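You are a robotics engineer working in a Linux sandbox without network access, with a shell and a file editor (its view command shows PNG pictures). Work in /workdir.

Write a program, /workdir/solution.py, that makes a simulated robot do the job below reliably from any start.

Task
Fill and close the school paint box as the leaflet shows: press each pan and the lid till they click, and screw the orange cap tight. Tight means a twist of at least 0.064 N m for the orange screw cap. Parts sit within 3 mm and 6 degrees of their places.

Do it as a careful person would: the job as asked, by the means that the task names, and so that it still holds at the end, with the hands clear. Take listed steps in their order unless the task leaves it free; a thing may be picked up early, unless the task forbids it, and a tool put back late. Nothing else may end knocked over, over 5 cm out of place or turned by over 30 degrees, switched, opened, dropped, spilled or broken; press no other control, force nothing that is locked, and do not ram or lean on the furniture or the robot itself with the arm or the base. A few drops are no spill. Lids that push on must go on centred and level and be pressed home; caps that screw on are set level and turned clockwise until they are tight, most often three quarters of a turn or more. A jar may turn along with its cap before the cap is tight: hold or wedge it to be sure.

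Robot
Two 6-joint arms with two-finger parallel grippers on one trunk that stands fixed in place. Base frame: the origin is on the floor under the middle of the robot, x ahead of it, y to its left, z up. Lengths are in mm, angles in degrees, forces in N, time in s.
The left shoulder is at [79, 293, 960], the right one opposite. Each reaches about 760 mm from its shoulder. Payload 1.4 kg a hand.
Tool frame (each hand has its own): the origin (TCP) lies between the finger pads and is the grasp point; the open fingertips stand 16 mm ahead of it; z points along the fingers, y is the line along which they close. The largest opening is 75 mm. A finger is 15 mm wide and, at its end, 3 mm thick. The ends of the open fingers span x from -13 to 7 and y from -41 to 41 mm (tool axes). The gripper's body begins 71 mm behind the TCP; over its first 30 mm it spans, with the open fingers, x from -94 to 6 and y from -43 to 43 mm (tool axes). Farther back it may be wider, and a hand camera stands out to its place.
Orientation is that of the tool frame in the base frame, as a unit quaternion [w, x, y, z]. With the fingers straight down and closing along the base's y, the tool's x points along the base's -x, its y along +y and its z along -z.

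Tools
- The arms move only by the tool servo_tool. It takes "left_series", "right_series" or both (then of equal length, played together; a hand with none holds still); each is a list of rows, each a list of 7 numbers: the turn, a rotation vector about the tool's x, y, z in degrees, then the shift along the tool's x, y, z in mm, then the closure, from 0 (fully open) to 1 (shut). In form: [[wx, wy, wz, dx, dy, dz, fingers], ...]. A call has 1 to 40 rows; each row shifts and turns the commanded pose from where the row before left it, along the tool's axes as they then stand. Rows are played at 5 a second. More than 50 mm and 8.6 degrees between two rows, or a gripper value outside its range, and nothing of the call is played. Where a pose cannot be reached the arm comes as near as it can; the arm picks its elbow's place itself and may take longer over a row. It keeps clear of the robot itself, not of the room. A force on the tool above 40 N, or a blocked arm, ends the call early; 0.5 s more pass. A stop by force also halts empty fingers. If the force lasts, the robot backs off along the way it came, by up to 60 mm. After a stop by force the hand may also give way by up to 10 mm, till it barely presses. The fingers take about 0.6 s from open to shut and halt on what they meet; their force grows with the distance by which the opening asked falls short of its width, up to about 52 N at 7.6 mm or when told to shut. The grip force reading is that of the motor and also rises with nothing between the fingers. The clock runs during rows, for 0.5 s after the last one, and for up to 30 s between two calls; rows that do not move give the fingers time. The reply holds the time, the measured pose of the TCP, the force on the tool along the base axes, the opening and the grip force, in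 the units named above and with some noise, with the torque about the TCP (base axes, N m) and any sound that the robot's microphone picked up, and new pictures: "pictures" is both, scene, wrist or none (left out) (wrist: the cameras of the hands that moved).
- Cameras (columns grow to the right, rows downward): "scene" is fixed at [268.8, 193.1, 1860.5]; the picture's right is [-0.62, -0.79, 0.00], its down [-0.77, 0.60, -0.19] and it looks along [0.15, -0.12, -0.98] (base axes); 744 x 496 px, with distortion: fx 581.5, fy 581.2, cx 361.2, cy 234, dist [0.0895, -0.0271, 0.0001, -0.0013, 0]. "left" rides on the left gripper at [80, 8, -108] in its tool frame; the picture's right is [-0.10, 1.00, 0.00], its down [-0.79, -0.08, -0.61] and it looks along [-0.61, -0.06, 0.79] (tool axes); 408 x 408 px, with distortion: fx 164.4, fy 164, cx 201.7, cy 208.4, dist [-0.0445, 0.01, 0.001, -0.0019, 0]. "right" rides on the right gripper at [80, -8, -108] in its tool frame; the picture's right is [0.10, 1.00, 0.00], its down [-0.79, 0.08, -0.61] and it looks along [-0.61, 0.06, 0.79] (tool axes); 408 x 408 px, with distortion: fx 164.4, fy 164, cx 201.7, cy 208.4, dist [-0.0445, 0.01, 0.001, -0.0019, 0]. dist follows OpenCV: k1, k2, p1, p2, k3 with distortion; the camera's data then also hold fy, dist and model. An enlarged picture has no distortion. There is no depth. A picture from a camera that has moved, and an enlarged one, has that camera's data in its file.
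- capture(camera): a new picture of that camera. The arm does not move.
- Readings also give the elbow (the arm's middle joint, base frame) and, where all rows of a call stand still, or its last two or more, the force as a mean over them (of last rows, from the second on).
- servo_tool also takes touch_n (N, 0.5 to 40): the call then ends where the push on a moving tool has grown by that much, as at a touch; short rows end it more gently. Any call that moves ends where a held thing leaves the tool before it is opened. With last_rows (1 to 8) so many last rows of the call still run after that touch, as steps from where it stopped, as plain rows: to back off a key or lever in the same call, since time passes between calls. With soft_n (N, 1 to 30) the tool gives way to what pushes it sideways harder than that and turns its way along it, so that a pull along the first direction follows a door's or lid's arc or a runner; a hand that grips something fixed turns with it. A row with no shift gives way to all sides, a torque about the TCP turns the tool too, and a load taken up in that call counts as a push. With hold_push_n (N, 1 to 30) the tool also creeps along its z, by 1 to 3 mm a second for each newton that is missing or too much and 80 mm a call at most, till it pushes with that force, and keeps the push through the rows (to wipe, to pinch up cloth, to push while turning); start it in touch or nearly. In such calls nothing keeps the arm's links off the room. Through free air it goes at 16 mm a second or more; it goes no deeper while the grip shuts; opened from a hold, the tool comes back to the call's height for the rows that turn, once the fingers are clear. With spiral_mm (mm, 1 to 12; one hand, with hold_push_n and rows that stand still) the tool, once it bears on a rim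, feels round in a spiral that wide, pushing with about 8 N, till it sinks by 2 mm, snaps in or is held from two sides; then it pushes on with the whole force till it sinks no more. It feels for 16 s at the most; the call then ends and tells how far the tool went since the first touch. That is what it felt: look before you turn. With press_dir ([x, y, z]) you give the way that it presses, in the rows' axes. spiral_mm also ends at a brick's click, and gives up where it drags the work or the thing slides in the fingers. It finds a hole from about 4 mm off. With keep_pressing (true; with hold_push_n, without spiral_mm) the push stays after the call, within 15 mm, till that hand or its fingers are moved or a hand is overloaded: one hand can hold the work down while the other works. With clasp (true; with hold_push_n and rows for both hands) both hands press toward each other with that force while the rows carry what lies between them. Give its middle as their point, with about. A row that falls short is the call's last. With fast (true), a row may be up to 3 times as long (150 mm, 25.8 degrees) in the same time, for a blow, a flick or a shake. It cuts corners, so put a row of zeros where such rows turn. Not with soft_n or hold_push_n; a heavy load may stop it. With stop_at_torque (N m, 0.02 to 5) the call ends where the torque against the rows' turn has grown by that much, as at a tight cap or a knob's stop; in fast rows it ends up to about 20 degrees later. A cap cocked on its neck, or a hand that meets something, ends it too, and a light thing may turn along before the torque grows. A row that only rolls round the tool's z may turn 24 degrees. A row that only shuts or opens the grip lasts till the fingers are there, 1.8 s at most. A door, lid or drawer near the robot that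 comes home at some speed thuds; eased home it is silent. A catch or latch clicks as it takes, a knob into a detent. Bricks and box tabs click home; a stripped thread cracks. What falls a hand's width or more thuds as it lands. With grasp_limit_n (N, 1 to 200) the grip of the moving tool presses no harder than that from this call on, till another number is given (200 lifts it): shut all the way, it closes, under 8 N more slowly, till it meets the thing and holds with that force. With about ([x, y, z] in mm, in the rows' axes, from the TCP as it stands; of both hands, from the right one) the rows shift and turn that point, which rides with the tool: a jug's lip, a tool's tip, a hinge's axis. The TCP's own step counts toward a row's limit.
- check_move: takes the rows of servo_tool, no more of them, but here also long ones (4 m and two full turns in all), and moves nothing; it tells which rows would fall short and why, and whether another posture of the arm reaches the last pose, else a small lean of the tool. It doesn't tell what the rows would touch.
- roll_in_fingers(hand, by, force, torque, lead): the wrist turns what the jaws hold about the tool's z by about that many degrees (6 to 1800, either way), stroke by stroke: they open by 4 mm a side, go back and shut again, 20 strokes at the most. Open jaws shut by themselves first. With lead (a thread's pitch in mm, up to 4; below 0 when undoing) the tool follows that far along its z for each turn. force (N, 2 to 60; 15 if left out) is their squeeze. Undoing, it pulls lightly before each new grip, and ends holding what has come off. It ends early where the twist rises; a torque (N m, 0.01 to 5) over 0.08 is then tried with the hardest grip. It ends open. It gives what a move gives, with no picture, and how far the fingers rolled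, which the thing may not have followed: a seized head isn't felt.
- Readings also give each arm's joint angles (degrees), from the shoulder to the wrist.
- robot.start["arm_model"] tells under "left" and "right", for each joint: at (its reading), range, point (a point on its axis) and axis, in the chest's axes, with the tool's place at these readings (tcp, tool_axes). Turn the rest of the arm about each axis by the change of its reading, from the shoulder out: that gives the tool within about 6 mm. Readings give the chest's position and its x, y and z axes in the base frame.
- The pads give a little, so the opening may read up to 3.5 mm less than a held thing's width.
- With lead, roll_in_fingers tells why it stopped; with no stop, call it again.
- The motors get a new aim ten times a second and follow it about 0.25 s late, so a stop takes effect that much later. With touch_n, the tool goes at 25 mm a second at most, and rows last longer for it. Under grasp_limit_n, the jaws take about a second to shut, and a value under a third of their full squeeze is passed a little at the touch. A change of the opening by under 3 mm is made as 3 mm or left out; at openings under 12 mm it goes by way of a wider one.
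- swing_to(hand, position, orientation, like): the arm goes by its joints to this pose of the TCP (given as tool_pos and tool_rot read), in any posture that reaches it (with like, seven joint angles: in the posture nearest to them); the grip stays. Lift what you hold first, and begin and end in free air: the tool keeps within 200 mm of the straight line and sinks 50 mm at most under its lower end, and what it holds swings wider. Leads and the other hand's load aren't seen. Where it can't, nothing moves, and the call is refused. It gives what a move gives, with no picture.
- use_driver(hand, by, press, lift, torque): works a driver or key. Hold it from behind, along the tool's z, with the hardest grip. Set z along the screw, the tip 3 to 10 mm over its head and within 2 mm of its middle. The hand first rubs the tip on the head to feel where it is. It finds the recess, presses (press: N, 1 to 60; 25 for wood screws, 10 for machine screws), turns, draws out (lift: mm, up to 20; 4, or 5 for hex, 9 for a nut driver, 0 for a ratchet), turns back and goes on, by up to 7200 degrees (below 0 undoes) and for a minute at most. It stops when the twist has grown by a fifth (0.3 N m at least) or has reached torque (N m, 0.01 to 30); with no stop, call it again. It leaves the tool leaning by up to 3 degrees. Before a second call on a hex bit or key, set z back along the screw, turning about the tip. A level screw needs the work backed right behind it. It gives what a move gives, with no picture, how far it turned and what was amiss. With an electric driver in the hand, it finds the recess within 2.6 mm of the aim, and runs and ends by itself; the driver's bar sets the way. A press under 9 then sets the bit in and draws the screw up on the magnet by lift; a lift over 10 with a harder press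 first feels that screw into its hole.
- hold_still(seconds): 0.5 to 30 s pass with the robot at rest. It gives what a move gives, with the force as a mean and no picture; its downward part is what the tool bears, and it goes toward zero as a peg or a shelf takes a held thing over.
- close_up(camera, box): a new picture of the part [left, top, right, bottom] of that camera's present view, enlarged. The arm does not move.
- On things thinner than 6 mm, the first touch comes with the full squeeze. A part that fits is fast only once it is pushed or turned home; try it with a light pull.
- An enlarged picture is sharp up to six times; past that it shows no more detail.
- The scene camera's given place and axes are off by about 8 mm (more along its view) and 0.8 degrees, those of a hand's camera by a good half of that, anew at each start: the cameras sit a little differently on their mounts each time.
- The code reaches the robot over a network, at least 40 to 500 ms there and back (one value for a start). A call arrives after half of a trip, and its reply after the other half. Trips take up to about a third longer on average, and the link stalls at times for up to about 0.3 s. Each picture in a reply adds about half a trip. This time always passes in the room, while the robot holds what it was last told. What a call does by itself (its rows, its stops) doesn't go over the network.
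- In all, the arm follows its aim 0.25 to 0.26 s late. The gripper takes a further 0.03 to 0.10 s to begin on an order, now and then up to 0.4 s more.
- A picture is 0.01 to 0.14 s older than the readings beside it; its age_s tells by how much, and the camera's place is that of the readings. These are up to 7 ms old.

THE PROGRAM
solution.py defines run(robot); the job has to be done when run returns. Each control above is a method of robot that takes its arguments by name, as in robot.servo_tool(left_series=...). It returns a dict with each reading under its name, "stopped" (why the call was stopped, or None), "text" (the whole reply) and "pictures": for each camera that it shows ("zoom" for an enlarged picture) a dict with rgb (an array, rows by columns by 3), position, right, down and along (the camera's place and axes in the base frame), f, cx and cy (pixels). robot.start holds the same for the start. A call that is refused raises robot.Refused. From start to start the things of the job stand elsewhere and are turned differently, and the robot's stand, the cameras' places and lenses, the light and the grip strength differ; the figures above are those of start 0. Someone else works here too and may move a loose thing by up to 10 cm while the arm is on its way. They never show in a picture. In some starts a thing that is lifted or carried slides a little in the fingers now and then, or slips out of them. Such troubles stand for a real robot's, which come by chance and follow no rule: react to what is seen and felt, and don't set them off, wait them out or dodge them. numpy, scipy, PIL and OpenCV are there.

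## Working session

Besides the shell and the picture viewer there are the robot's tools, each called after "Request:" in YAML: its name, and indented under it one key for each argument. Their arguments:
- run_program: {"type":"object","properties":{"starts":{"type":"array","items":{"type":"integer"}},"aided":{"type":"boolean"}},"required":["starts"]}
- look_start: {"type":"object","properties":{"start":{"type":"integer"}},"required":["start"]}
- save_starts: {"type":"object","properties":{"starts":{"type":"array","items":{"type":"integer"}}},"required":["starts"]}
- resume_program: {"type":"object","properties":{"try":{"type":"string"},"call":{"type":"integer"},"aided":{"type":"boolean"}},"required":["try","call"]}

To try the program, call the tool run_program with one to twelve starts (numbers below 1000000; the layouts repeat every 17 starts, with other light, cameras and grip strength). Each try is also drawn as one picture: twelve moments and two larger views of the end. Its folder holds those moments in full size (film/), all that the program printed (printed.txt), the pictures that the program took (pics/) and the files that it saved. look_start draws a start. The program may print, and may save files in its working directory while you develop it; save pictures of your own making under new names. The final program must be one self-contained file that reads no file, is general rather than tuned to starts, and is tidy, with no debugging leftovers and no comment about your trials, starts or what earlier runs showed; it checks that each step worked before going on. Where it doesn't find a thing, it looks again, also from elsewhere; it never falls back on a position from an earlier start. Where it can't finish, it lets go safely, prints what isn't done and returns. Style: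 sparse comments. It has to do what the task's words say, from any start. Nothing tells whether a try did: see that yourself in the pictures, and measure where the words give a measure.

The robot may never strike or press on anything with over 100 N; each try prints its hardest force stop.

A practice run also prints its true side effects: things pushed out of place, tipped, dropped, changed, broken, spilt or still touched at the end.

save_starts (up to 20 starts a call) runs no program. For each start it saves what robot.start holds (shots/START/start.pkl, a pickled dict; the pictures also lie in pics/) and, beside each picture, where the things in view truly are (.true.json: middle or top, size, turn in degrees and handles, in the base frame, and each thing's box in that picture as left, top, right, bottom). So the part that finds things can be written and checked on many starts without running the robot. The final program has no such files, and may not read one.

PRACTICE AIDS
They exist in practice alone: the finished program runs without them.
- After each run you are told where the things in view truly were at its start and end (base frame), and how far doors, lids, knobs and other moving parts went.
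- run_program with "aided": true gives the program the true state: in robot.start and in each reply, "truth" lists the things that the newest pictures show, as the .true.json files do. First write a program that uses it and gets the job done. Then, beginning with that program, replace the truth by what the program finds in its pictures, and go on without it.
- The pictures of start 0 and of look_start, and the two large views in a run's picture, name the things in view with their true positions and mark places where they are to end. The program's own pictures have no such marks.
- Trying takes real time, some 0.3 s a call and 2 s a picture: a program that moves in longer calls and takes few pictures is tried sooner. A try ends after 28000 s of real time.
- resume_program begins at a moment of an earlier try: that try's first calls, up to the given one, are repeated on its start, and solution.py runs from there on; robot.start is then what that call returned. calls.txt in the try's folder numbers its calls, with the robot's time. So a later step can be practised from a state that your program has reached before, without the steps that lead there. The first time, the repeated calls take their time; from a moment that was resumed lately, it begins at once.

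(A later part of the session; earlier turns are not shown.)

```bash
cd /workdir; cat src/55_grasp.py src/57_steps.py; cat dev/dbg.py; for r in 68 70 71 72 78 80 81 83 92 96 99; do echo "== $r"; grep '=====' runs/030_start$r/trace.txt | sed -n '1p;6p;12p;$p'; done
```

```text
# ---------------------------------------------------------------- ways to hold a part

PAD = np.array([(x, 0, z) for z in np.arange(TIP - 0.5, 3, -1.0) for x in np.arange(-16, 6, 1.0)
                if np.interp(-z, -FINGER[:, 0], FINGER[:, 1]) < x < 5])
NIP = np.array([0, 0, TIP - 4.5])
TURN_STEP = 7.5


YAWS, TILTS = np.arange(-180, 180, 15), np.arange(-37.5, 53, TURN_STEP)
RESTS = turned_up(np.r_[np.eye(3), -np.eye(3)], 15)  # row 6 * yaw + face


def tightness(clearance):
    return np.where(clearance > 1, 2 * np.exp(-(np.maximum(clearance, 1) - 1) / 1.5), np.inf)


def settling(shape, up):
    """For directions in a part's frame that point up: the face that ends on top, and a cost for the fall onto it."""
    reach = np.sort(abs(up) / shape.half, -1)
    axis = (abs(up) / shape.half).argmax(-1)
    face = axis + 3 * (np.take_along_axis(up, axis[..., None], -1)[..., 0] < 0)
    slope, tall = reach[..., 1] / reach[..., 2], shape.half[axis] / shape.half.min()
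    return face, np.where((slope < 0.56) & (tall < 2.7), 3 * slope + 0.5 * (tall - 1), np.inf), slope < 0.01


class Grasps:
    """Tool poses in a part's frame that pinch its body, with the width held and a cost for a poor hold.

    The stances are the pairs of a grasp and a tilt of the hand with which the part can be put on flat ground.
    """

    def __init__(self, shape):
        rows = [row for face in shape.pieces[0].faces() for row in self.pinches(shape, *face)]
        self.tools, self.widths, self.costs = map(np.array, zip(*rows))
        self.kinds = np.array([np.argmax(angle_between(RESTS, rest, shape.turns) < DEG) for rest in RESTS], np.uint8)
        hands, holds = facing(0, TILTS), inv(self.tools)
        turns = hands @ holds[:, None, :3, :3]
        face, fall, level = settling(shape, turns[..., 2, :])
        hull = np.concatenate(shape.hulls)
        lowest = np.concatenate([(apply(some, hull) @ hands[:, 2].T).min(1) for some in batches(holds, 300)])
        cost = fall + tightness((hand_points(30) @ hands[:, 2].T).min(0) - lowest)
        self.grasp, self.tilt = pairs = np.nonzero(np.isfinite(cost))
        self.stance_costs, self.level = cost[pairs].astype(np.float32), level[pairs]
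        faces, nearest = face[pairs], np.zeros(len(self.grasp), int)
        for k in range(6):
            nearest[faces == k] = k + 6 * np.einsum("pij,rij->pr", turns[pairs][faces == k], RESTS[k::6]).argmax(1)
        self.rests = self.kinds[(nearest + 6 * YAWS[:, None] // 15) % len(RESTS)]

    @staticmethod
    def pinches(shape, axis, width, flat):
        close, u, v = np.roll(np.eye(3), -axis, 0)
        spots = [0 * X] + [way * k for way in (u, v, -u, -v) for k in abs(way) @ flat - np.arange(-1, 8, 1.5) if k > 1]
        sides = (1,) if (shape.turns @ close @ close).min() < -0.99 else (1, -1)
        hand = hand_points(width)
        for side, angle in itertools.product(sides, np.arange(0, 360, TURN_STEP) * DEG):
            ahead = rot(close, angle) @ u
            turn = np.c_[np.cross(side * close, ahead), side * close, ahead]
            for spot in spots + [-ahead * k for k in (-3, 2, 5, 8, 11)]:
                pad = (PAD - NIP) @ turn.T + spot
                touch = np.clip((flat - abs(pad)).min(1) / 2 + 0.5, 0, 1)
                middle = touch @ pad / max(touch.sum(), 1)
                cost = 3 * max(0, 1 - touch.sum() / min(90, 2 * (flat @ u) * (flat @ v))) + norm(middle[:2]) / 8
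                if cost < 2.6:
                    tool = pose(turn, shape.pieces[0].centre + spot - turn @ NIP)
                    points = apply(tool, hand)
                    if not any((abs(points - piece.centre) < piece.half + (1, 1, 3)).all(1).any() for piece in shape.solids[1:]):
                        yield tool, width, cost


grasps_of = functools.cache(Grasps)


def way_out(tool):
    """The direction nearest to straight up in which the open fingers can leave a part."""
    closing = tool[..., :3, 1]
    return unit(Z - closing * closing[..., 2:])


def backed(tool, distance):
    return pose(tool[..., :3, :3], tool[..., :3, 3] + distance * way_out(tool))


def strain(arm, tools, widths, terrain, gaps, spare=0.0):
    """The cost of having the tool at these poses: infinite if out of reach or if the hand does not fit in.

    The hand has to fit with the jaws opened past the widths by each of the gaps but the last, which is only wished for.
    """
    layout = tools.shape[:-2]
    tools, widths = tools.reshape(-1, 4, 4), np.broadcast_to(widths, layout).ravel()
    cost = np.full(len(tools), np.inf)
    for width in np.unique(widths):
        hands = [hand_points(min(width + extra, OPEN)) for extra in gaps]
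        for some in batches(np.flatnonzero((widths == width) & (tools[:, 2, 2] < -0.5)), 500):
            margin = arm.room(tools[some])[1] - spare
            some, margin = some[margin > 0], margin[margin > 0]
            *needed, wished = (terrain.clearance(apply(tools[some], hand)) for hand in hands)
            cost[some] = (tightness(np.min(needed, 0)) + np.minimum(tightness(wished) / 2, 1.2) + 2 * np.exp(-margin / 5)
                          + 2 * (1 + tools[some, 2, 2]) + 4 * abs(tools[some, 2, 1]))
    return cost.reshape(layout)


# ---------------------------------------------------------------- the leaflet's steps

# goal: the part's pose in the box; depth: how far it goes into its place; grip: the squeeze that it is held with.
Step = collections.namedtuple("Step", "name shape goal depth grip")
ACROSS = rot(Z, np.pi / 2)
STEPS = [Step(colour + " pan", PAN, pose(ACROSS, (x, y, 12.5)), 5, 40)
         for colour, (x, y) in zip(PAINTS, itertools.product(PAN_ROWS, PAN_COLUMNS))]
STEPS += [Step("water well", WELL, pose(None, (39, -88, 16.5)), 9.2, 25),
          Step("cap", CAP, pose(None, (39, -88, 30)), 6.5, 15),
          Step("brush", BRUSH, pose(rot(X, -np.pi / 2), (BRUSH_LINE, 28, 16.4)), 8, 15),
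          Step("eraser", ERASER, pose(ACROSS, (-51, -88, 11.4)), 5, 15),
          Step("dabber", DABBER, pose(ACROSS, (-9, -88, 13)), 6, 8),
          Step("lid", LID, pose(None, (0, 0, 26.3)), 3.3, 50)]
CLICKING = (PAN, LID)
import pickle,time,inspect as _insp,traceback
np.set_printoptions(precision=1,suppress=True,linewidth=200)
LOG=[]; OUT=open('trace.txt','w',buffering=1); JOB=[None]; CALLS=[0]; BRIEF=[]
def dg(s): return np.r_[s[:3],s[3:]/DEG]
def now(): return max(a.reply['time'] for a in JOB[0].bench.arms) if JOB[0] else 0
def P(*a): print(f'[{now():.0f}|{len(LOG)-1}]',*a,file=OUT)
def B(*a): P('**',*a); BRIEF.append((f'[{now():.0f}] '+' '.join(map(str,a)))[:700 if 'Error' in str(a) else 110])
def tl(T): return round(np.arccos(np.clip(-T[2,2],-1,1))/DEG)
def wrap(owner,name,before=None,after=None):
    f=getattr(owner,name) if not isinstance(owner,dict) else owner[name]
    def g(*a,**k):
        if before: before(*a,**k)
        r=f(*a,**k)
        if after: after(r,*a,**k)
        return r
    if isinstance(owner,dict): owner[name]=g
    else: setattr(owner,name,g)
def callers():
    f=_insp.currentframe(); o=[]
    while f:
        if f.f_code.co_name not in('g','callers','<lambda>','_look','_play','_sb'): o.append(f.f_code.co_name)
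        f=f.f_back
    return o
def _v(r,self,pic,cam): self.jpg=cv2.imencode('.jpg',pic['rgb'][...,::-1],[1,95,cv2.IMWRITE_JPEG_SAMPLING_FACTOR,cv2.IMWRITE_JPEG_SAMPLING_FACTOR_444])[1]
wrap(View,'__init__',after=_v)
def _look(v,self,*a,**k):
    v.log=dict(tag='<'.join(callers()[:2]),jpg=v.jpg,bgr=True,f=v.f,centre=v.centre,cam=v.cam,tool=v.tool,opening=v.opening,hand=self.hand,q=v.q,time=self.reply['time'],truth=self.truth); LOG.append(v.log)
wrap(Arm,'look',after=_look)
def _track(f,shape,v,place,*a,**k):
    if 'check_hold' in v.log['tag']: P('   slid?',round(f.share,2),f.count,dg(gap(place,f.pose))); return
    v.log.update(uv=v.pixels(shape.edges(v,f.pose).placed(f.pose).points)[0].astype('f4'),share=f.share,shape=shape.name,start=place,pose=f.pose,fcam=v.cam)
    P('   track',v.log['tag'],round(f.share,2),f.count,dg(gap(place,f.pose)),'open',v.opening)
wrap(globals(),'track',after=_track)
def _ch0(s,part,*a): part.was=part.hold
def _ch(r,s,part,*a):
    v=part.views[-1]; m=unhidden(part.shape,s.bench.terrain(),True); f=Fit(m,[v],part.hold,sigmas(.001,.001),(.7,))
    v.log.update(uv=v.pixels(m(v,part.hold).placed(part.hold).points)[0].astype('f4'),share=f.share,shape=part.shape.name,start=part.was,pose=part.hold,first=part.first_hold,fcam=v.cam)
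    P('   hold',v.log['tag'][11:],round(f.share,2),f.count,len(part.views),dg(gap(part.was,part.hold)),'open',v.opening)
wrap(Job,'check_hold',before=_ch0,after=_ch)
TRUTH={}
def _listen(r,s,reply):
    for t in reply.get('truth') or []: TRUTH[t['name']]=t
    s.truth=reply.get('truth')
wrap(Arm,'listen',after=_listen)
def _box(ok,self,v,edges,learn=True):
    v.log.update(uv=v.pixels(edges.points)[0].astype('f4'),share=v.fit.share,ok=ok,learn=learn,fcam=v.cam,info=v.fit.info)
    P('   box',self.hand[0],ok,round(v.fit.share,2),v.fit.count,dg(gap(np.eye(4),v.fit.pose)))
wrap(Arm,'find_box',after=_box)
def _seat(f,shape,terrain,views,place):
    for v in views: v.log.update(uv=v.pixels(unhidden(shape,terrain)(v,f.pose).placed(f.pose).points)[0].astype('f4'),share=f.share,shape=shape.name,start=place,pose=f.pose,fcam=v.cam)
    P('   seat',shape.name,len(views),round(f.share,2),f.count,dg(gap(place,f.pose)))
wrap(globals(),'seat_fit',after=_seat)
wrap(Bench,'look_in_box',after=lambda r,s,part:P('  in_box',r,part.spot,part.pose[2,:3]*100))
wrap(Job,'poke',before=lambda s,part,step:B(' poke',step.name))
def _id(r,views,point):
    for k,v in enumerate(views):
        v.log.update(spot=point)
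        if r: T=r[1].seen_by(v,k); v.log.update(uv=v.pixels(r[0].edges(v,T).placed(T).points)[0].astype('f4'),share=r[1].share,shape=r[0].name,pose=r[1].pose)
    P('  identify',point,r and (r[0].name,round(r[1].share,2),r[1].pose[:3,3],180-tl(r[1].pose)))
wrap(globals(),'identify',after=_id)
def _note(r,self,reply):
    ex=[l[:170] for l in reply['text'].split('\n') if l and not l.startswith(('time','left_','right_','chest','left joints','right joints'))]
    if JOB[0] and (reply.get('stopped') or any('heard' in e or 'reach' in e for e in ex)): (P if all('snap' in e or 'torque' in e or ('blocked' in e and 'press' in callers()) or 'stops so far' in e for e in ex) else B)('  !!',self.hand,callers()[2:5],ex)
wrap(Arm,'note',after=_note)
def FM(a): return np.array(a.reply[a.hand+'_wrist_force']),np.array(a.reply[a.hand+'_moment'])*100
wrap(Job,'__init__',after=lambda r,s,robot:JOB.__setitem__(0,s))
STEP=[0]
wrap(Job,'fit_in',before=lambda s,step,*a:(STEP.__setitem__(0,step.name),P('=====',step.name,'cpu',round(time.process_time()),MEM())))
wrap(Plan,'first_grasp',after=lambda r,s,place,*a:P('plan',r.arm.hand,'at',place[:3,3],'w',r.width,'tilt',tl(r.place@r.grasp),'cost',round(r.cost,1),'g',r.grasp[:3,3],'askew',round(norm(log(r.hold@r.grasp))/DEG),'margin',round(r.arm.room(r.place@r.grasp)[1])))
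wrap(Job,'take',after=lambda r,s,part,*a:B('replan') if not r else P(' taken',part.holder.opening,'paint',part.paints and (np.median(part.paints,0)*100).round()))
wrap(Job,'bring',before=lambda s,part,place:P(' bring',callers()[0],place[:3,3],'tilt',tl(place@inv(part.hold)),'up',place[2,:3]))
wrap(Job,'insert',after=lambda r,s,part,plan,step,goal:(P if r else B)(' inserted',step.name,r,dg(gap(goal,part.pose))))
def _off(r,s,part,place,*a,**k):
    LOG[-1].update(part=moved(place,-r),hold=part.hold,vtool=LOG[-1].get('fcam',LOG[-1]['cam'])@inv(part.holder.cal.mount()),step=STEP[0]); P('  offset',callers()[1],dg(r),'F',FM(part.holder)[0])
wrap(Job,'offset',after=_off)
wrap(Arm,'press',after=lambda r,a,*x:P('  pressed clicks',sum(a.clicks),*FM(a)))
wrap(Arm,'let_go',before=lambda a,o,*x:P('  let_go',o,*FM(a),'at',a.tool[:3,3],'yaw',round(np.arctan2(-a.tool[0,1],a.tool[1,1])/DEG),'w',a.opening))
wrap(Bench,'look_again',before=lambda s,part:P(' look_again',part.shape.name,part.spot))
wrap(Bench,'scan',before=lambda s,pts,*a:P(' scan',len(pts),[x.name for x in s.missing()]))
wrap(Job,'stroke_for',after=lambda r,s,cap,*a:P(' stroke',r[0].hand,len(r[1]),tl(r[1][0]),r[1][0][:3,3]))
wrap(Job,'turn_cap',after=lambda r,s,a,*x:P('  turned',r,a.opening,*FM(a)))
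def _sb(self,*a): Exception.__init__(self,*a); B('SETBACK',STEP[0],str(a[0])[:60],*callers()[1:4])
Setback.__init__=_sb
def save(**kw): pickle.dump(LOG,open('log.pkl','wb'))
_run=run
def run(robot):
    try: _run(robot)
    except Exception: B(traceback.format_exc()[-700:])
    finally:
        save(); print('\n'.join(BRIEF[:8])); print('done',len(JOB[0].done),'cpu',round(time.process_time()),'clicks',sum(JOB[0].bench.clicks),'mem',MEM())
def _sv(r,b):
    if not hasattr(b,'dumped'):
        b.dumped=1; pickle.dump(dict(parts=[(p.shape.name,p.pose,p.paints) for p in b.parts],cal=[(a.cal.box,a.cal.seat,a.cal.values) for a in b.arms]),open('parts.pkl','wb'))
wrap(Bench,'survey',after=_sv)
== 68
[214|69] ===== white pan cpu 24 [177, 167]
[559|166] ===== purple pan cpu 37 [250, 250]
[980|286] ===== black pan cpu 54 [380, 380]
[1674|436] ===== lid cpu 278 [462, 462]
== 70
[238|69] ===== white pan cpu 23 [179, 179]
[1158|317] ===== purple pan cpu 68 [266, 224]
[1732|426] ===== black pan cpu 269 [353, 353]
[2514|575] ===== lid cpu 298 [490, 490]
== 71
[231|69] ===== white pan cpu 25 [180, 177]
[561|167] ===== purple pan cpu 38 [253, 253]
[935|279] ===== black pan cpu 58 [383, 383]
[980|295] ===== water well cpu 60 [404, 395]
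== 72
[282|69] ===== white pan cpu 26 [183, 177]
[749|186] ===== purple pan cpu 41 [254, 254]
[1182|297] ===== black pan cpu 54 [341, 341]
[2111|454] ===== lid cpu 259 [483, 483]
== 78
[222|69] ===== white pan cpu 23 [179, 167]
[831|213] ===== pink pan cpu 51 [235, 235]
== 80
[232|69] ===== white pan cpu 26 [179, 167]
[589|171] ===== purple pan cpu 41 [251, 251]
[1076|295] ===== black pan cpu 57 [365, 327]
[1947|481] ===== lid cpu 289 [490, 478]
== 81
[281|69] ===== white pan cpu 29 [180, 167]
[694|155] ===== purple pan cpu 40 [251, 251]
[1047|244] ===== black pan cpu 50 [369, 366]
[1872|383] ===== lid cpu 259 [481, 481]
== 83
[256|69] ===== white pan cpu 27 [179, 167]
[556|148] ===== purple pan cpu 38 [253, 253]
[892|247] ===== black pan cpu 49 [380, 380]
[1512|374] ===== lid cpu 251 [480, 465]
== 92
[242|69] ===== white pan cpu 26 [179, 166]
[645|171] ===== purple pan cpu 45 [251, 251]
[1133|286] ===== black pan cpu 60 [354, 328]
[1953|446] ===== lid cpu 273 [479, 479]
== 96
[222|69] ===== white pan cpu 26 [179, 167]
[663|184] ===== purple pan cpu 45 [254, 254]
[1343|374] ===== black pan cpu 264 [350, 350]
[2276|621] ===== lid cpu 317 [503, 496]
== 99
[313|72] ===== white pan cpu 24 [179, 167]
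[982|193] ===== purple pan cpu 43 [255, 255]
[1611|309] ===== black pan cpu 248 [342, 342]
[2587|464] ===== lid cpu 277 [480, 480]
```

```bash
cd /workdir; grep -n '\*\*\|=====' runs/030_start70/trace.txt | cut -c1-200
```

```text
36:[238|69] ===== white pan cpu 23 [179, 179]
80:[330|92] ===== yellow pan cpu 28 [180, 180]
117:[415|111] **  poke yellow pan
121:[431|112] ===== orange pan cpu 31 [185, 185]
160:[514|133] **   !! left ['follow', 'let_go', 'release'] ['heard: pop', 'stops so far: 2']
162:[519|133] **  poke orange pan
166:[535|134] ===== red pan cpu 34 [208, 208]
209:[632|157] ===== pink pan cpu 37 [232, 232]
351:[801|229] **  inserted pink pan False [  56.5 -342.6   -4.6   -0.1    0.    38. ]
361:[832|235] ** SETBACK pink pan the part is not where it was take transfer fit_in
371:[878|244] **   !! right ['follow', 'slide', 'take'] ['right hand out of reach, approached as far as the arm can: row 26 (row 26: the arm is stretched; short by 5.0 mm and 0.0 degrees)', 'stops so 
372:[880|244] **   !! right ['follow', 'settle', 'take'] ['stops so far: 5, the hardest at 56 N', 'stopped in row 2 (right hand): the force on the tool passed its limit at 56 N (the readings are from 
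373:[880|244] ** SETBACK pink pan stopped in row 2 (right hand): the force on the tool passed  follow settle take
387:[914|254] **  inserted pink pan False [-168.7   98.5   -3.6    0.     0.9    2.9]
404:[955|265] **  inserted pink pan False [-68.  167.3  -4.4   0.3   0.8 -30.1]
421:[998|276] **  inserted pink pan False [-64.9 167.5  -4.4   1.5   0.1 -30. ]
439:[1040|287] **  inserted pink pan False [-66.1 165.   -4.5  -0.3   0.7 -30.5]
456:[1085|298] **  inserted pink pan False [-67.5 166.5  -4.6   0.2   0.7 -30.6]
492:[1158|317] ===== purple pan cpu 68 [266, 224]
518:[1210|330] ===== blue pan cpu 69 [266, 243]
558:[1383|353] ===== teal pan cpu 256 [266, 266]
597:[1497|375] ===== green pan cpu 259 [287, 287]
637:[1605|398] ===== brown pan cpu 264 [311, 311]
665:[1662|411] ===== grey pan cpu 267 [332, 332]
692:[1732|426] ===== black pan cpu 269 [353, 353]
725:[1818|443] ===== water well cpu 272 [371, 371]
759:[1908|461] ===== cap cpu 275 [396, 396]
850:[2282|514] ===== brush cpu 287 [418, 418]
879:[2342|532] ===== eraser cpu 290 [442, 442]
903:[2395|547] ===== dabber cpu 293 [467, 467]
948:[2514|575] ===== lid cpu 298 [490, 490]
959:[2550|581] **   !! left ['follow', 'travel', 'bring'] ['stops so far: 9, the hardest at 56 N', 'stopped in row 5 (left hand): the held thing left the tool; the commanded pose is now the measured o
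960:[2550|581] ** SETBACK lid stopped in row 5 (left hand): the held thing left the tool;  follow travel bring
974:[2587|590] **   !! left ['follow', 'travel', 'bring'] ['stops so far: 9, the hardest at 56 N', 'stopped in row 5 (left hand): the held thing left the tool; the commanded pose is now the measured o
975:[2587|590] ** SETBACK lid stopped in row 5 (left hand): the held thing left the tool;  follow travel bring
994:[2675|619] ** replan
1134:[2895|694] **  inserted lid False [108.3 297.5  -8.6  -1.7   3.9 -23.8]
1142:[2912|697] ** SETBACK lid the part is not where it was take transfer fit_in
1282:[3148|779] **  inserted lid False [108.1 300.2  -7.9  -1.7   3.2 -27.7]
1290:[3164|782] ** replan
1294:[3167|784] ** SETBACK lid the part is not where it was take transfer fit_in
1449:[3410|866] **  inserted lid False [109.3 306.6  -8.   -1.7   4.2 -30.7]
1457:[3427|869] ** replan
```

```bash
cd /workdir; for r in 68 70 72 80 81 83 92 96 99; do echo "== $r"; grep '=====' runs/030_start$r/trace.txt | awk '{for(i=1;i<=NF;i++) if($i=="cpu") c=$(i+1); if (c-p>60) print prev, "->", $0; p=c; prev=$0}'; done; sed -n 518,560p runs/030_start70/trace.txt | cut -c1-160; ls -la --time-style=full-iso runs/030_start*/trace.txt
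```

```text
== 68
[1083|322] ===== cap cpu 60 [398, 372] -> [1418|370] ===== brush cpu 261 [407, 407]
== 70
[1210|330] ===== blue pan cpu 69 [266, 243] -> [1383|353] ===== teal pan cpu 256 [266, 266]
== 72
[1182|297] ===== black pan cpu 54 [341, 341] -> [1288|311] ===== water well cpu 233 [359, 359]
== 80
[1170|316] ===== water well cpu 60 [365, 356] -> [1316|350] ===== cap cpu 266 [387, 374]
== 81
[1210|282] ===== cap cpu 56 [381, 381] -> [1627|328] ===== brush cpu 249 [408, 408]
== 83
[1203|316] ===== brush cpu 58 [424, 404] -> [1345|333] ===== eraser cpu 244 [430, 430]
== 92
[1276|327] ===== cap cpu 68 [381, 381] -> [1769|388] ===== brush cpu 265 [406, 406]
== 96
[1150|341] ===== brown pan cpu 77 [303, 299] -> [1294|362] ===== grey pan cpu 261 [329, 329]
== 99
[1378|270] ===== brown pan cpu 52 [295, 295] -> [1520|292] ===== grey pan cpu 246 [321, 321]
[1210|330] ===== blue pan cpu 69 [266, 243]
[1210|330] plan right at [-134.7 -212.     8. ] w 32.0 tilt 7 cost 8.2 g [-1.5  0.  13.3] askew 0 margin 32
[1214|331]    track find<take 0.97 72 [ 0.2 -0.2 -0.1  0.1  0.2  0. ] open 45.9
[1216|332]    track find<take 0.92 72 [ 0.2 -0.2 -0.1 -0.   0.1  0. ] open 45.9
[1222|333]    track find<take 0.86 72 [ 0.   0.2 -0.5 -0.1  0.  -0.1] open 45.9
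[1224|334]    track find<take 0.87 72 [ 0.1  0.8 -0.1 -0.1 -0.   0.1] open 45.9
[1227|335]    hold take 0.98 39 1 [ 0.1 -0.   0.1  0.   0.  -0.1] open 31.1
[1227|335]  taken 31.1 paint [15. 26. 56.]
[1227|335]  bring put_down [-123.   -95.    31.5] tilt 7 up [0. 0. 1.]
[1231|336]    hold bring 0.98 39 2 [-0.  0.  0. -0. -0. -0.] open 31.1
[1235|336]   let_go 48.0 [0.1 0.2 3. ] [-1.  4.  0.] at [-123.   -96.7   20.7] yaw 60 w 31.1
[1241|336] plan left at [-122.3  -95.7    7.5] w 22.0 tilt 23 cost 3.8 g [-0.   4.4 17. ] askew 0 margin 23
[1261|337]    track find<take 0.98 76 [ 0.4 -0.8  1.6  0.5  0.5 -0.2] open 35.9
[1304|338]    track find<take 0.95 76 [-2.8 -0.5  1.8 -0.5  0.3 -0.5] open 35.9
[1329|339]    track find<take 0.82 76 [-1.2  2.6  1.6  0.1  0.   0.2] open 35.9
[1335|340]    track find<take 0.84 76 [-1.6  1.8  1.7  0.6 -0.6  0.3] open 35.9
[1338|341]    hold take 0.78 30 1 [-0.9  0.  -0.6 -0.   0.1  0. ] open 20.8
[1338|341]  taken 20.8 paint [18. 29. 60.]
[1338|341]  bring insert [-14.   96.   41.5] tilt 22 up [0. 0. 1.]
[1342|342]    hold bring 0.93 30 2 [-0.   0.   0.  -0.   0.  -0.1] open 20.8
[1342|343]    box l True 0.93 357 [-0.3 -0.6  0.2  0.  -0.  -0.2]
[1350|344]    hold offset 0.96 30 3 [ 0.   0.   0.  -0.1  0.  -0. ] open 20.8
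[1350|345]    box l True 0.94 235 [ 0.2  0.3 -0.2  0.  -0.   0. ]
[1350|345]   offset line_up [-2.   0.7 -2.2  0.4  0.3  0.2] F [-0.4  0.2  0.7]
[1354|346]    hold offset 0.95 32 4 [ 0.   0.1 -0.  -0.4  0.  -0.3] open 20.8
[1354|347]    box l True 0.91 227 [-0.2 -0.8 -0.  -0.  -0.  -0.1]
[1354|347]   offset line_up [-0.2 -1.3 -0.3 -0.3  0.1 -0.5] F [ 0.  -0.1 -0.3]
[1357|348]    hold offset 0.94 32 4 [-0. -0.  0. -0.  0. -0.] open 20.8
[1357|349]    box l True 0.94 232 [ 0.   0.5 -0.1 -0.   0.   0. ]
[1357|349]   offset line_up [-1.9 -0.7 -2.4 -0.3  0.2 -0.4] F [-0.8  0.2 -0.3]
[1362|350]    hold offset 0.97 32 4 [ 0. -0. -0. -0.  0.  0.] open 20.8
[1362|351]    box l True 0.93 220 [-0.  -0.1  0.2 -0.  -0.   0. ]
[1362|351]   offset line_up [ 1.  -0.3  2.2 -0.  -0.1  0.1] F [ 1.1 -0.6 -0.6]
[1369|352]    hold offset 0.96 18 4 [ 0.  -0.   0.   0.1  0.   0. ] open 20.8
[1369|353]    box l True 0.93 214 [ 0.2 -0.2 -0.2 -0.   0.  -0. ]
[1369|353]   offset feel_in [-0.2  0.1 -1.4  0.1  0.1  0.1] F [-2.1  0.8  1.4]
[1376|353]   pressed clicks 6 [-2.8  1.7 26. ] [ -7. -32.  -4.]
[1376|353]   let_go 25.5 [-2.8  1.7 26. ] [ -7. -32.  -4.] at [-25.7  98.   22.6] yaw -1 w 20.8
[1379|353]   !! left ['grip', 'let_go', 'release'] ['heard: snap', 'stops so far: 7, the hardest at 56 N']
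[1383|353]  inserted blue pan True [0. 0. 0. 0. 0. 0.]
[1383|353] ===== teal pan cpu 256 [266, 266]
[1383|353] plan right at [   4.1 -333.1    7.3] w 32.0 tilt 22 cost 10.5 g [-4.4  0.  14. ] askew 0 margin 36
[1391|354]    track find<take 0.98 72 [ 0.  -0.5  0.1  0.1  0.  -0.1] open 47.8
-rw-r--r-- 1 agent agent  53899 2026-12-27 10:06:38.784000586 +0000 runs/030_start68/trace.txt
-rw-r--r-- 1 agent agent  39586 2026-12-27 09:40:59.083935644 +0000 runs/030_start69/trace.txt
-rw-r--r-- 1 agent agent 106947 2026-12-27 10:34:58.700072285 +0000 runs/030_start70/trace.txt
-rw-r--r-- 1 agent agent  35755 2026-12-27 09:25:32.199896549 +0000 runs/030_start71/trace.txt
-rw-r--r-- 1 agent agent  67652 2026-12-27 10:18:21.088030208 +0000 runs/030_start72/trace.txt
-rw-r--r-- 1 agent agent  43370 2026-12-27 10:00:19.215984576 +0000 runs/030_start78/trace.txt
-rw-r--r-- 1 agent agent  59156 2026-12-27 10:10:33.152010471 +0000 runs/030_start80/trace.txt
-rw-r--r-- 1 agent agent  48665 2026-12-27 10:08:59.644006527 +0000 runs/030_start81/trace.txt
-rw-r--r-- 1 agent agent  44933 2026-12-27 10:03:28.147992545 +0000 runs/030_start83/trace.txt
-rw-r--r-- 1 agent agent  54885 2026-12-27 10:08:55.588006356 +0000 runs/030_start92/trace.txt
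-rw-r--r-- 1 agent agent 102821 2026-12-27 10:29:41.016058886 +0000 runs/030_start96/trace.txt
-rw-r--r-- 1 agent agent  59457 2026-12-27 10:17:00.260026798 +0000 runs/030_start99/trace.txt
```

```bash
cd /workdir; sed -n 209,492p runs/030_start70/trace.txt | grep -v 'hold \|slid' | cut -c1-170
```

```text
[632|157] ===== pink pan cpu 37 [232, 232]
[632|157] plan right at [  95.4 -362.3    6.9] w 22.0 tilt 53 cost 11.9 g [ 0.   9.1 13.4] askew 0 margin 26
[641|158]    track find<take 0.7 76 [ 0.3  0.7  1.  -0.3  0.5 -0. ] open 35.9
[646|159]    track find<take 0.79 67 [-2.  -0.7  0.8 -0.7 -0.9  0.1] open 35.9
[651|160]    track find<take 0.66 68 [-8.3 -8.4  1.7 -0.9  0.6 -2. ] open 35.9
[656|161]    track find<take 0.63 69 [-5.9 -4.1  1.   1.4 -0.5  1.9] open 35.9
[659|162]  taken 20.8 paint [98. 55. 72.]
[659|162]  bring insert [ 42.  -16.   41.5] tilt 50 up [0. 0. 1.]
[663|164]    box r True 0.89 546 [ 1.2 -0.9 -0.2 -0.   0.  -0.2]
[670|166]    box r True 0.91 370 [-1.2  2.3  0.1  0.   0.   0.2]
[670|166]   offset line_up [-2.1  2.9 -6.5  0.2  0.4  0.7] F [-2.2 -0.7  1.1]
[673|168]    box r True 0.88 350 [-0.2  0.2  0.1 -0.   0.   0.1]
[673|168]   offset line_up [-1.2  1.8 -0.7  0.2  0.3  0.4] F [-2.1 -1.4  0.5]
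[676|170]    box r True 0.87 352 [ 0.2 -0.5  0.1  0.  -0.  -0. ]
[676|170]   offset line_up [-0.5 -0.5 -0.3 -0.2 -1.1  0.1] F [-1.8 -1.  -0.1]
[679|172]    box r True 0.87 346 [ 0.3 -0.1 -0.4 -0.   0.   0. ]
[679|172]   offset feel_in [-2.5 -0.8 -4.4 -0.4 -0.5  0.7] F [-2.5 -1.2  2.5]
[684|174]    box r True 0.85 349 [-0.4  0.4  0.2 -0.  -0.   0. ]
[684|174]   offset feel_in [-0.   0.  -4.4 -0.3 -0.7  0.3] F [-0.1 -0.7  2.2]
[688|176]    box r True 0.85 348 [-0.1  0.4 -0.2 -0.  -0.   0. ]
[688|176]   offset feel_in [-0.2 -0.7 -4.4 -0.3 -0.6  0.1] F [-0.2 -0.8  1.3]
[692|178]    box r True 0.86 349 [ 0.   0.   0.1 -0.   0.  -0. ]
[692|178]   offset feel_in [-0.5 -0.8 -4.4 -0.3 -0.5  0.1] F [-1.2 -1.6  0.9]
[696|180]    box r True 0.86 352 [ 0.4 -0.4 -0.   0.  -0.  -0. ]
[696|180]   offset feel_in [ 0.8 -0.8 -4.5 -0.4 -0.6 -0.1] F [1.1 0.5 1.5]
[700|182]    box r True 0.86 348 [ 0.1 -0.  -0.   0.   0.  -0. ]
[700|182]   offset feel_in [-0.6 -0.8 -4.5 -0.2 -0.5 -0.1] F [-2.2 -2.1  1.4]
[704|184]    box r True 0.86 350 [ 0.1 -0.3  0.1 -0.  -0.  -0. ]
[704|184]   offset feel_in [-0.3 -1.2 -4.5 -0.4 -0.4 -0.2] F [-8.  -6.   2.6]
[714|187]    box r True 0.87 358 [ 0.4 -1.   0.2 -0.   0.  -0.1]
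[714|187]   offset line_up [-0.2 -2.1 -2.2 -0.4  0.4 -0.3] F [-4.9 -4.5  2.3]
[718|189]    box r True 0.86 355 [ 0.3  0.2  0.   0.  -0.  -0. ]
[718|189]   offset line_up [ 0.1 -0.9 -0.7 -0.1  0.2 -0.1] F [-0.4 -0.5  0.3]
[721|191]    box r True 0.87 351 [ 0.4 -0.5  0.1  0.  -0.  -0. ]
[721|191]   offset line_up [ 0.3 -0.6  1.   0.1  0.1 -0.1] F [-0.6 -0.6  0.1]
[725|193]    box r True 0.86 353 [ 0.1  0.1 -0.  -0.   0.  -0. ]
[725|193]   offset line_up [ 0.3 -0.3  0.7  0.2 -0.  -0.1] F [-0.4 -0.7 -0.4]
[728|195]    box r True 0.85 348 [-0.9  0.5 -0.5 -0.   0.   0.1]
[728|195]   offset feel_in [-2.  -1.4 -4.8 -0.3  0.5  0.2] F [-1.2 -1.7  1.4]
[732|197]    box r True 0.86 348 [ 0.4 -0.7  0.1 -0.  -0.  -0. ]
[732|197]   offset feel_in [-2.2 -0.8 -4.8 -0.3  0.6  0.3] F [0.5 0.3 1.9]
[736|199]    box r True 0.83 354 [-0.1  0.4  0.   0.   0.  -0. ]
[736|199]   offset feel_in [-0.4 -0.1 -4.8 -0.3  0.6 -0.2] F [-1.8 -0.6  0.7]
[741|201]    box r True 0.83 355 [-0.4  0.6  0.1 -0.   0.1  0.1]
[741|201]   offset feel_in [ 0.2  0.9 -4.9 -0.4  0.7 -0.2] F [-1.9 -2.   0. ]
[745|203]    box r True 0.84 350 [ 0.2 -0.3  0.  -0.   0.  -0. ]
[745|203]   offset feel_in [-1.6 -0.4 -4.9 -0.3  0.7 -0.2] F [-1.8 -1.6  2. ]
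[750|205]    box r True 0.83 352 [-0.6  1.1 -0.1  0.  -0.1  0.1]
[750|205]   offset feel_in [ 0.1  0.8 -4.7 -0.1  0.4  0.3] F [-0.8 -0.2  1.5]
[754|207]    box r True 0.84 349 [ 0.4 -1.   0.1 -0.1 -0.  -0.1]
[754|207]   offset feel_in [-0.2 -0.4 -4.8 -0.4  0.5  0.1] F [-7.7 -5.6  2.6]
[762|210]    box r True 0.86 362 [ 0.4 -0.1 -0.1  0.   0.  -0.1]
[762|210]   offset line_up [ 0.8  0.3 -3.6 -0.1  0.1  0.1] F [-1.6 -1.6  0.3]
[766|212]    box r True 0.87 354 [ 0.1 -0.   0.2  0.   0.   0. ]
[766|212]   offset line_up [-1.2 -1.  -1.2 -0.2  0.2  0.1] F [-2.3 -1.4  0.7]
[769|214]    box r True 0.87 351 [-0.1 -0.2 -0.  -0.   0.  -0. ]
[769|214]   offset line_up [-0.3 -0.3  0.1 -0.2  0.1  0. ] F [-0.4  0.4 -1.2]
[772|216]    box r True 0.86 343 [-0.2  0.2 -0.  -0.   0.   0.1]
[772|216]   offset feel_in [-4.1 -2.8 -4.7 -0.6  1.   0.2] F [-1.4 -1.8  1.9]
[776|218]    box r True 0.86 350 [-0.3  0.7 -0.   0.  -0.   0.1]
[776|218]   offset feel_in [-2.3 -1.1 -4.9 -0.5  0.8  0.2] F [ 4.6  4.4 -0.2]
[780|220]    box r True 0.82 348 [-0.3  0.4 -0.1 -0.   0.   0.1]
[780|220]   offset feel_in [ 1.2  1.4 -4.9 -0.5  0.9  0.1] F [-3.  -2.6  2.1]
[785|222]    box r True 0.83 351 [ 0.6 -0.9 -0.  -0.  -0.  -0.1]
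[785|222]   offset feel_in [-1.5 -0.8 -4.9 -0.5  0.9  0. ] F [-2.2 -0.7  2.1]
[789|224]    box r True 0.83 350 [-0.8  1.   0.   0.  -0.   0.1]
[789|224]   offset feel_in [-0.  -0.6 -4.9 -0.4  0.7 -0. ] F [0.  0.3 1.3]
[794|226]    box r True 0.83 347 [ 0.6 -0.9  0.   0.  -0.  -0.1]
[794|226]   offset feel_in [ 0.5  0.  -5.  -0.5  1.  -0. ] F [-0.4  0.3  1.5]
[798|228]    box r True 0.84 349 [-0.5  0.6  0.1 -0.   0.   0. ]
[798|228]   offset feel_in [-1.3 -1.4 -4.9 -0.3  0.8 -0. ] F [ 0.1 -1.2  1. ]
[801|229] **  inserted pink pan False [  56.5 -342.6   -4.6   -0.1    0.    38. ]
[801|229]  bring put_down [-111.    37.    33.5] tilt 44 up [-0.   0.1  1. ]
[808|230]   let_go 38.0 [-2.3 -1.8  3.1] [-2.  5. -3.] at [-118.5   45.9   27.1] yaw 1 w 20.8
[814|230]  look_again pan [-108.    45.7    9.5]
[826|232]   identify [-108.    45.7    6. ] ('pan', 0.99, array([-113.4,   46. ,    8.9]), 0)
[826|232] plan left at [-113.4   46.     8.9] w 22.0 tilt 45 cost 10.6 g [-0.   8.1 14.5] askew 0 margin 46
[829|233]    track find<take 0.36 65 [ -2.8  10.2   5.9  -2.6   6.9 -12.3] open 35.9
[829|234]    track find<take 0.54 65 [-2.8 -0.7 20.3  2.   6.8  8.8] open 35.9
[832|235]    track find<take 0.41 71 [-0.1 -8.9  4.6 -0.1 -1.7 -3.6] open 35.9
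[832|235] ** SETBACK pink pan the part is not where it was take transfer fit_in
[833|235]  look_again pan [-113.4   46.     8.9]
[841|237]   identify [-113.4   46.     6. ] None
[841|237]  scan 1 ['pan']
[848|238]    box l True 0.94 749 [ 1.1  1.1  0.3  0.1 -0.1  0.1]
[853|241]   identify [-127.2   83.5    5. ] ('pan', 0.95, array([-127.6,   80.9,    9.2]), 0)
[853|241] plan right at [-127.6   80.9    9.2] w 22.0 tilt 52 cost 11.9 g [ 0.   9.1 13.4] askew 0 margin 38
[863|242]    track find<take 0.85 76 [ 0.3  0.9  0.3 -0.3 -0.1  0.2] open 35.6
[867|243]    track find<take 0.61 76 [ 1.2  0.8  1.4 -0.  -5.6 -0.7] open 35.6
[872|244]    track find<take 0.61 34 [-1.7  7.5  3.4  0.9  1.8 -2.3] open 35.6
[880|244] **   !! right ['follow', 'settle', 'take'] ['stops so far: 5, the hardest at 56 N', 'stopped in row 2 (right hand): the force on the tool passed its limit at 56
[880|244] ** SETBACK pink pan stopped in row 2 (right hand): the force on the tool passed  follow settle take
[882|244]  look_again pan [-127.6   80.9    9.2]
[895|246]   identify [-127.6   80.9    6. ] ('pan', 0.99, array([-126.8,   81.8,    8.8]), 0)
[895|246] plan left at [-126.8   81.8    8.8] w 22.0 tilt 45 cost 13.7 g [ 0.   8.1 14.5] askew 0 margin 38
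[898|247]    track find<take 0.91 76 [-2.9 -0.9  0.6  0.3 -0.  -0.1] open 35.9
[903|248]    track find<take 0.82 76 [-1.   0.1  0.5  0.5  0.4  0.2] open 35.9
[905|249]    track find<take 0.83 68 [-0.8  0.3  0.4 -0.6  0.2  0. ] open 35.9
[908|250]    track find<take 0.84 68 [-1.1  1.3  0.2 -0.2 -0.   0.3] open 35.9
[911|251]  taken 20.8 paint [98. 57. 74.]
[911|251]  bring insert [ 42.  -16.   41.5] tilt 44 up [0. 0. 1.]
[914|253]    box l False 0.17 435 [ -2.1 -41.5  -6.1   1.   -0.7  -5. ]
[914|254]    box l False 0.19 573 [ -1.8 -41.4  -5.8   0.8  -0.3  -5.2]
[914|254] **  inserted pink pan False [-168.7   98.5   -3.6    0.     0.9    2.9]
[914|254]  bring put_down [-27.  151.   33.5] tilt 37 up [0.  0.1 1. ]
[921|255]   let_go 38.0 [-1.6 -0.2  1.6] [3. 5. 2.] at [-29.8 156.3  26.6] yaw -30 w 20.8
[926|255]  look_again pan [-25.3 153.9   9.5]
[935|257]   identify [-25.3 153.9   6. ] ('pan', 0.97, array([-27.1, 153.5,   8.4]), 0)
[935|257] plan left at [-27.1 153.5   8.4] w 22.0 tilt 45 cost 11.7 g [-0.   8.1 14.5] askew 0 margin 55
[938|258]    track find<take 0.86 76 [-0.   1.  -0.2  0.3  0.3  0. ] open 35.4
[943|259]    track find<take 0.92 76 [-0.6 -2.   0.   0.1 -0.1 -0.2] open 35.4
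[948|260]    track find<take 0.82 67 [ 2.  -0.8 -0.3  0.9 -0.3  0.6] open 35.4
[949|261]    track find<take 0.8 68 [ 1.1 -1.2 -0.3 -1.   0.8 -0.4] open 35.4
[952|262]  taken 20.8 paint [100.  56.  74.]
[952|262]  bring insert [ 42.  -16.   41.5] tilt 45 up [0. 0. 1.]
[955|264]    box l False 0.2 513 [13.5 19.7 -3.3 -2.   2.7  4.9]
[955|265]    box l False 0.26 609 [  7.1 -38.4  -6.7   1.1   0.5  -1.6]
[955|265] **  inserted pink pan False [-68.  167.3  -4.4   0.3   0.8 -30.1]
[955|265]  bring put_down [-27.  151.   33.5] tilt 37 up [0.  0.1 1. ]
[963|266]   let_go 38.0 [0.  1.  1.9] [-4.  7.  5.] at [-26.8 154.4  25.1] yaw -30 w 20.8
[968|266]  look_again pan [-22.7 152.3   9.5]
[977|268]   identify [-22.7 152.3   6. ] ('pan', 0.98, array([-23.9, 153.4,   8.6]), 0)
[977|268] plan left at [-23.9 153.4   8.6] w 22.0 tilt 45 cost 14.2 g [ 0.   8.1 14.5] askew 0 margin 55
[981|269]    track find<take 0.84 76 [-0.4  1.1 -0.   0.6  0.4  0.1] open 35.9
[986|270]    track find<take 0.88 76 [-0.3 -1.9 -0.2 -0.2  0.1 -0.3] open 35.9
[990|271]    track find<take 0.84 67 [ 2.3 -0.8 -0.7  0.7 -0.2  0.5] open 35.9
[992|272]    track find<take 0.83 67 [ 2.5 -2.4 -0.4  0.2 -0.3  0.2] open 35.9
[996|273]  taken 20.8 paint [100.  57.  75.]
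[996|273]  bring insert [ 42.  -16.   41.5] tilt 44 up [0. 0. 1.]
[998|275]    box l False 0.15 505 [  8.3 -23.8  -5.2   0.4   1.1  -2.5]
[998|276]    box l False 0.19 622 [ 4.6 -9.5 -3.7 -1.9  0.7  4. ]
[998|276] **  inserted pink pan False [-64.9 167.5  -4.4   1.5   0.1 -30. ]
[998|276]  bring put_down [-27.  151.   33.5] tilt 37 up [0.  0.1 1. ]
[1006|277]   let_go 38.0 [-2.1 -0.1  3.1] [-1.  3.  3.] at [-28.9 154.6  24.1] yaw -30 w 20.8
[1012|277]  look_again pan [-23.6 151.6   9.5]
[1020|279]   identify [-23.6 151.6   6. ] ('pan', 0.96, array([-24.8, 151. ,   8.5]), 0)
[1020|279] plan left at [-24.8 151.    8.5] w 22.0 tilt 45 cost 13.6 g [ 0.   8.1 14.5] askew 0 margin 55
[1024|280]    track find<take 0.85 76 [-0.4  1.4  0.2  0.7  0.2  0.2] open 35.6
[1029|281]    track find<take 0.88 76 [-1.  -1.8  0.1  0.  -0.  -0.3] open 35.6
[1032|282]    track find<take 0.85 67 [ 1.8 -0.8 -0.3  0.4  0.   0.3] open 35.6
[1034|283]    track find<take 0.82 76 [ 0.6 -0.9 -0.6 -1.4  0.8 -0.3] open 35.6
[1037|284]  taken 20.8 paint [100.  57.  74.]
[1037|284]  bring insert [ 42.  -16.   41.5] tilt 45 up [0. 0. 1.]
[1040|286]    box l False 0.15 558 [ 18.5 -18.4  -4.1  -1.9  -0.3   5.3]
[1040|287]    box l False 0.16 641 [ 7.1 -8.7 -0.2 -0.9  0.5  1.4]
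[1040|287] **  inserted pink pan False [-66.1 165.   -4.5  -0.3   0.7 -30.5]
[1040|287]  bring put_down [-27.  151.   33.5] tilt 37 up [0.  0.1 1. ]
[1048|288]   let_go 38.0 [-2.7 -0.3  1.8] [2. 2. 0.] at [-29.6 154.9  24.6] yaw -30 w 20.8
[1054|288]  look_again pan [-25.  152.5   9.5]
[1062|290]   identify [-25.  152.5   6. ] ('pan', 0.96, array([-26.2, 152.4,   8.3]), 0)
[1062|290] plan left at [-26.2 152.4   8.3] w 22.0 tilt 45 cost 13.8 g [ 0.   8.1 14.5] askew 0 margin 55
[1066|291]    track find<take 0.86 76 [-0.1  1.4  0.3  0.3  0.3  0.1] open 35.6
[1071|292]    track find<take 0.88 76 [-1.7 -1.5  0.3  0.1 -0.1 -0.2] open 35.6
[1076|293]    track find<take 0.85 67 [ 0.9 -0.4 -0.3  0.7 -0.1  0.4] open 35.6
[1079|294]    track find<take 0.84 68 [ 0.8 -0.9 -0.5 -0.9  0.6 -0.3] open 35.6
[1083|295]  taken 20.8 paint [100.  56.  74.]
[1083|295]  bring insert [ 42.  -16.   41.5] tilt 44 up [0. 0. 1.]
[1085|297]    box l False 0.18 528 [18.1 -9.2 -3.3  1.4  0.4 -3.3]
[1085|298]    box l False 0.27 590 [  3.8 -37.6  -7.3   0.9   2.3  -1.1]
[1085|298] **  inserted pink pan False [-67.5 166.5  -4.6   0.2   0.7 -30.6]
[1085|298]  bring put_down [-27.  151.   33.5] tilt 37 up [0.  0.1 1. ]
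[1094|299]   let_go 38.0 [-2.6 -0.3  2.9] [ 0.  2. -1.] at [-29.8 154.9  24.5] yaw -30 w 20.8
[1099|299]  look_again pan [-24.5 151.9   9.5]
[1108|301]   identify [-24.5 151.9   6. ] ('pan', 0.96, array([-25.8, 152.1,   8.5]), 0)
[1108|301] plan left at [-25.8 152.1   8.5] w 22.0 tilt 45 cost 13.2 g [-0.   8.1 14.5] askew 0 margin 55
[1111|302]    track find<take 0.83 76 [-0.5  1.3  0.1  0.9 -0.   0.3] open 35.6
[1116|303]    track find<take 0.89 76 [-0.9 -2.1 -0.2 -0.5  0.3 -0.6] open 35.6
[1119|304]    track find<take 0.79 68 [ 3.8 -0.4 -0.4 -0.4  0.4  0.5] open 35.6
[1124|305]    track find<take 0.84 68 [ 1.6 -0.2 -0.7 -0.2  0.1 -0. ] open 35.6
[1127|306]  taken 20.8 paint [100.  57.  75.]
[1127|306]  bring insert [ 42.  -16.   41.5] tilt 44 up [0. 0. 1.]
[1130|308]    box l False 0.19 472 [-4.2 -0.8  0.9  0.  -0.1 -0.1]
[1130|309]    box l True 0.89 575 [-8.9  5.1 -5.8  0.5  0.8  0.1]
[1139|311]    box l True 0.87 336 [ 6.3 -5.4  5.8 -0.4 -0.7 -0.1]
[1139|311]   offset line_up [ 4.3 -3.6  2.3 -0.1 -0.4 -0. ] F [-0.1  0.1 -0.8]
[1142|313]    box l True 0.9 314 [-0.1 -0.4 -0.1 -0.  -0.   0. ]
[1142|313]   offset line_up [ 2.1 -2.3  2.9 -0.5 -0.6 -0.9] F [-1.5  0.5 -0.2]
[1146|315]    box l True 0.9 328 [0.2 0.1 0.1 0.  0.  0. ]
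[1146|315]   offset line_up [-0.4  0.   0.8 -0.1  0.3 -0.3] F [ 0.6 -0.6 -0.1]
[1149|317]    box l True 0.9 318 [-0.3 -0.2 -0.2 -0.   0.  -0. ]
[1149|317]   offset feel_in [-1.7  0.  -1.1 -0.1  0.5 -0.3] F [-0.7  1.8  2.3]
[1153|317]   !! left ['follow', 'press', 'insert'] ['heard: snap', 'stops so far: 6, the hardest at 56 N', 'stopped in row 4 (left hand): the arm was blocked; the command
[1153|317]   pressed clicks 5 [ 6.4 -3.8 -1.1] [ 1. 34.  1.]
[1153|317]   let_go 25.5 [ 6.4 -3.8 -1.1] [ 1. 34.  1.] at [ 37.5 -15.2  28. ] yaw 0 w 20.8
[1158|317]  inserted pink pan True [0. 0. 0. 0. 0. 0.]
[1158|317] ===== purple pan cpu 68 [266, 224]
```

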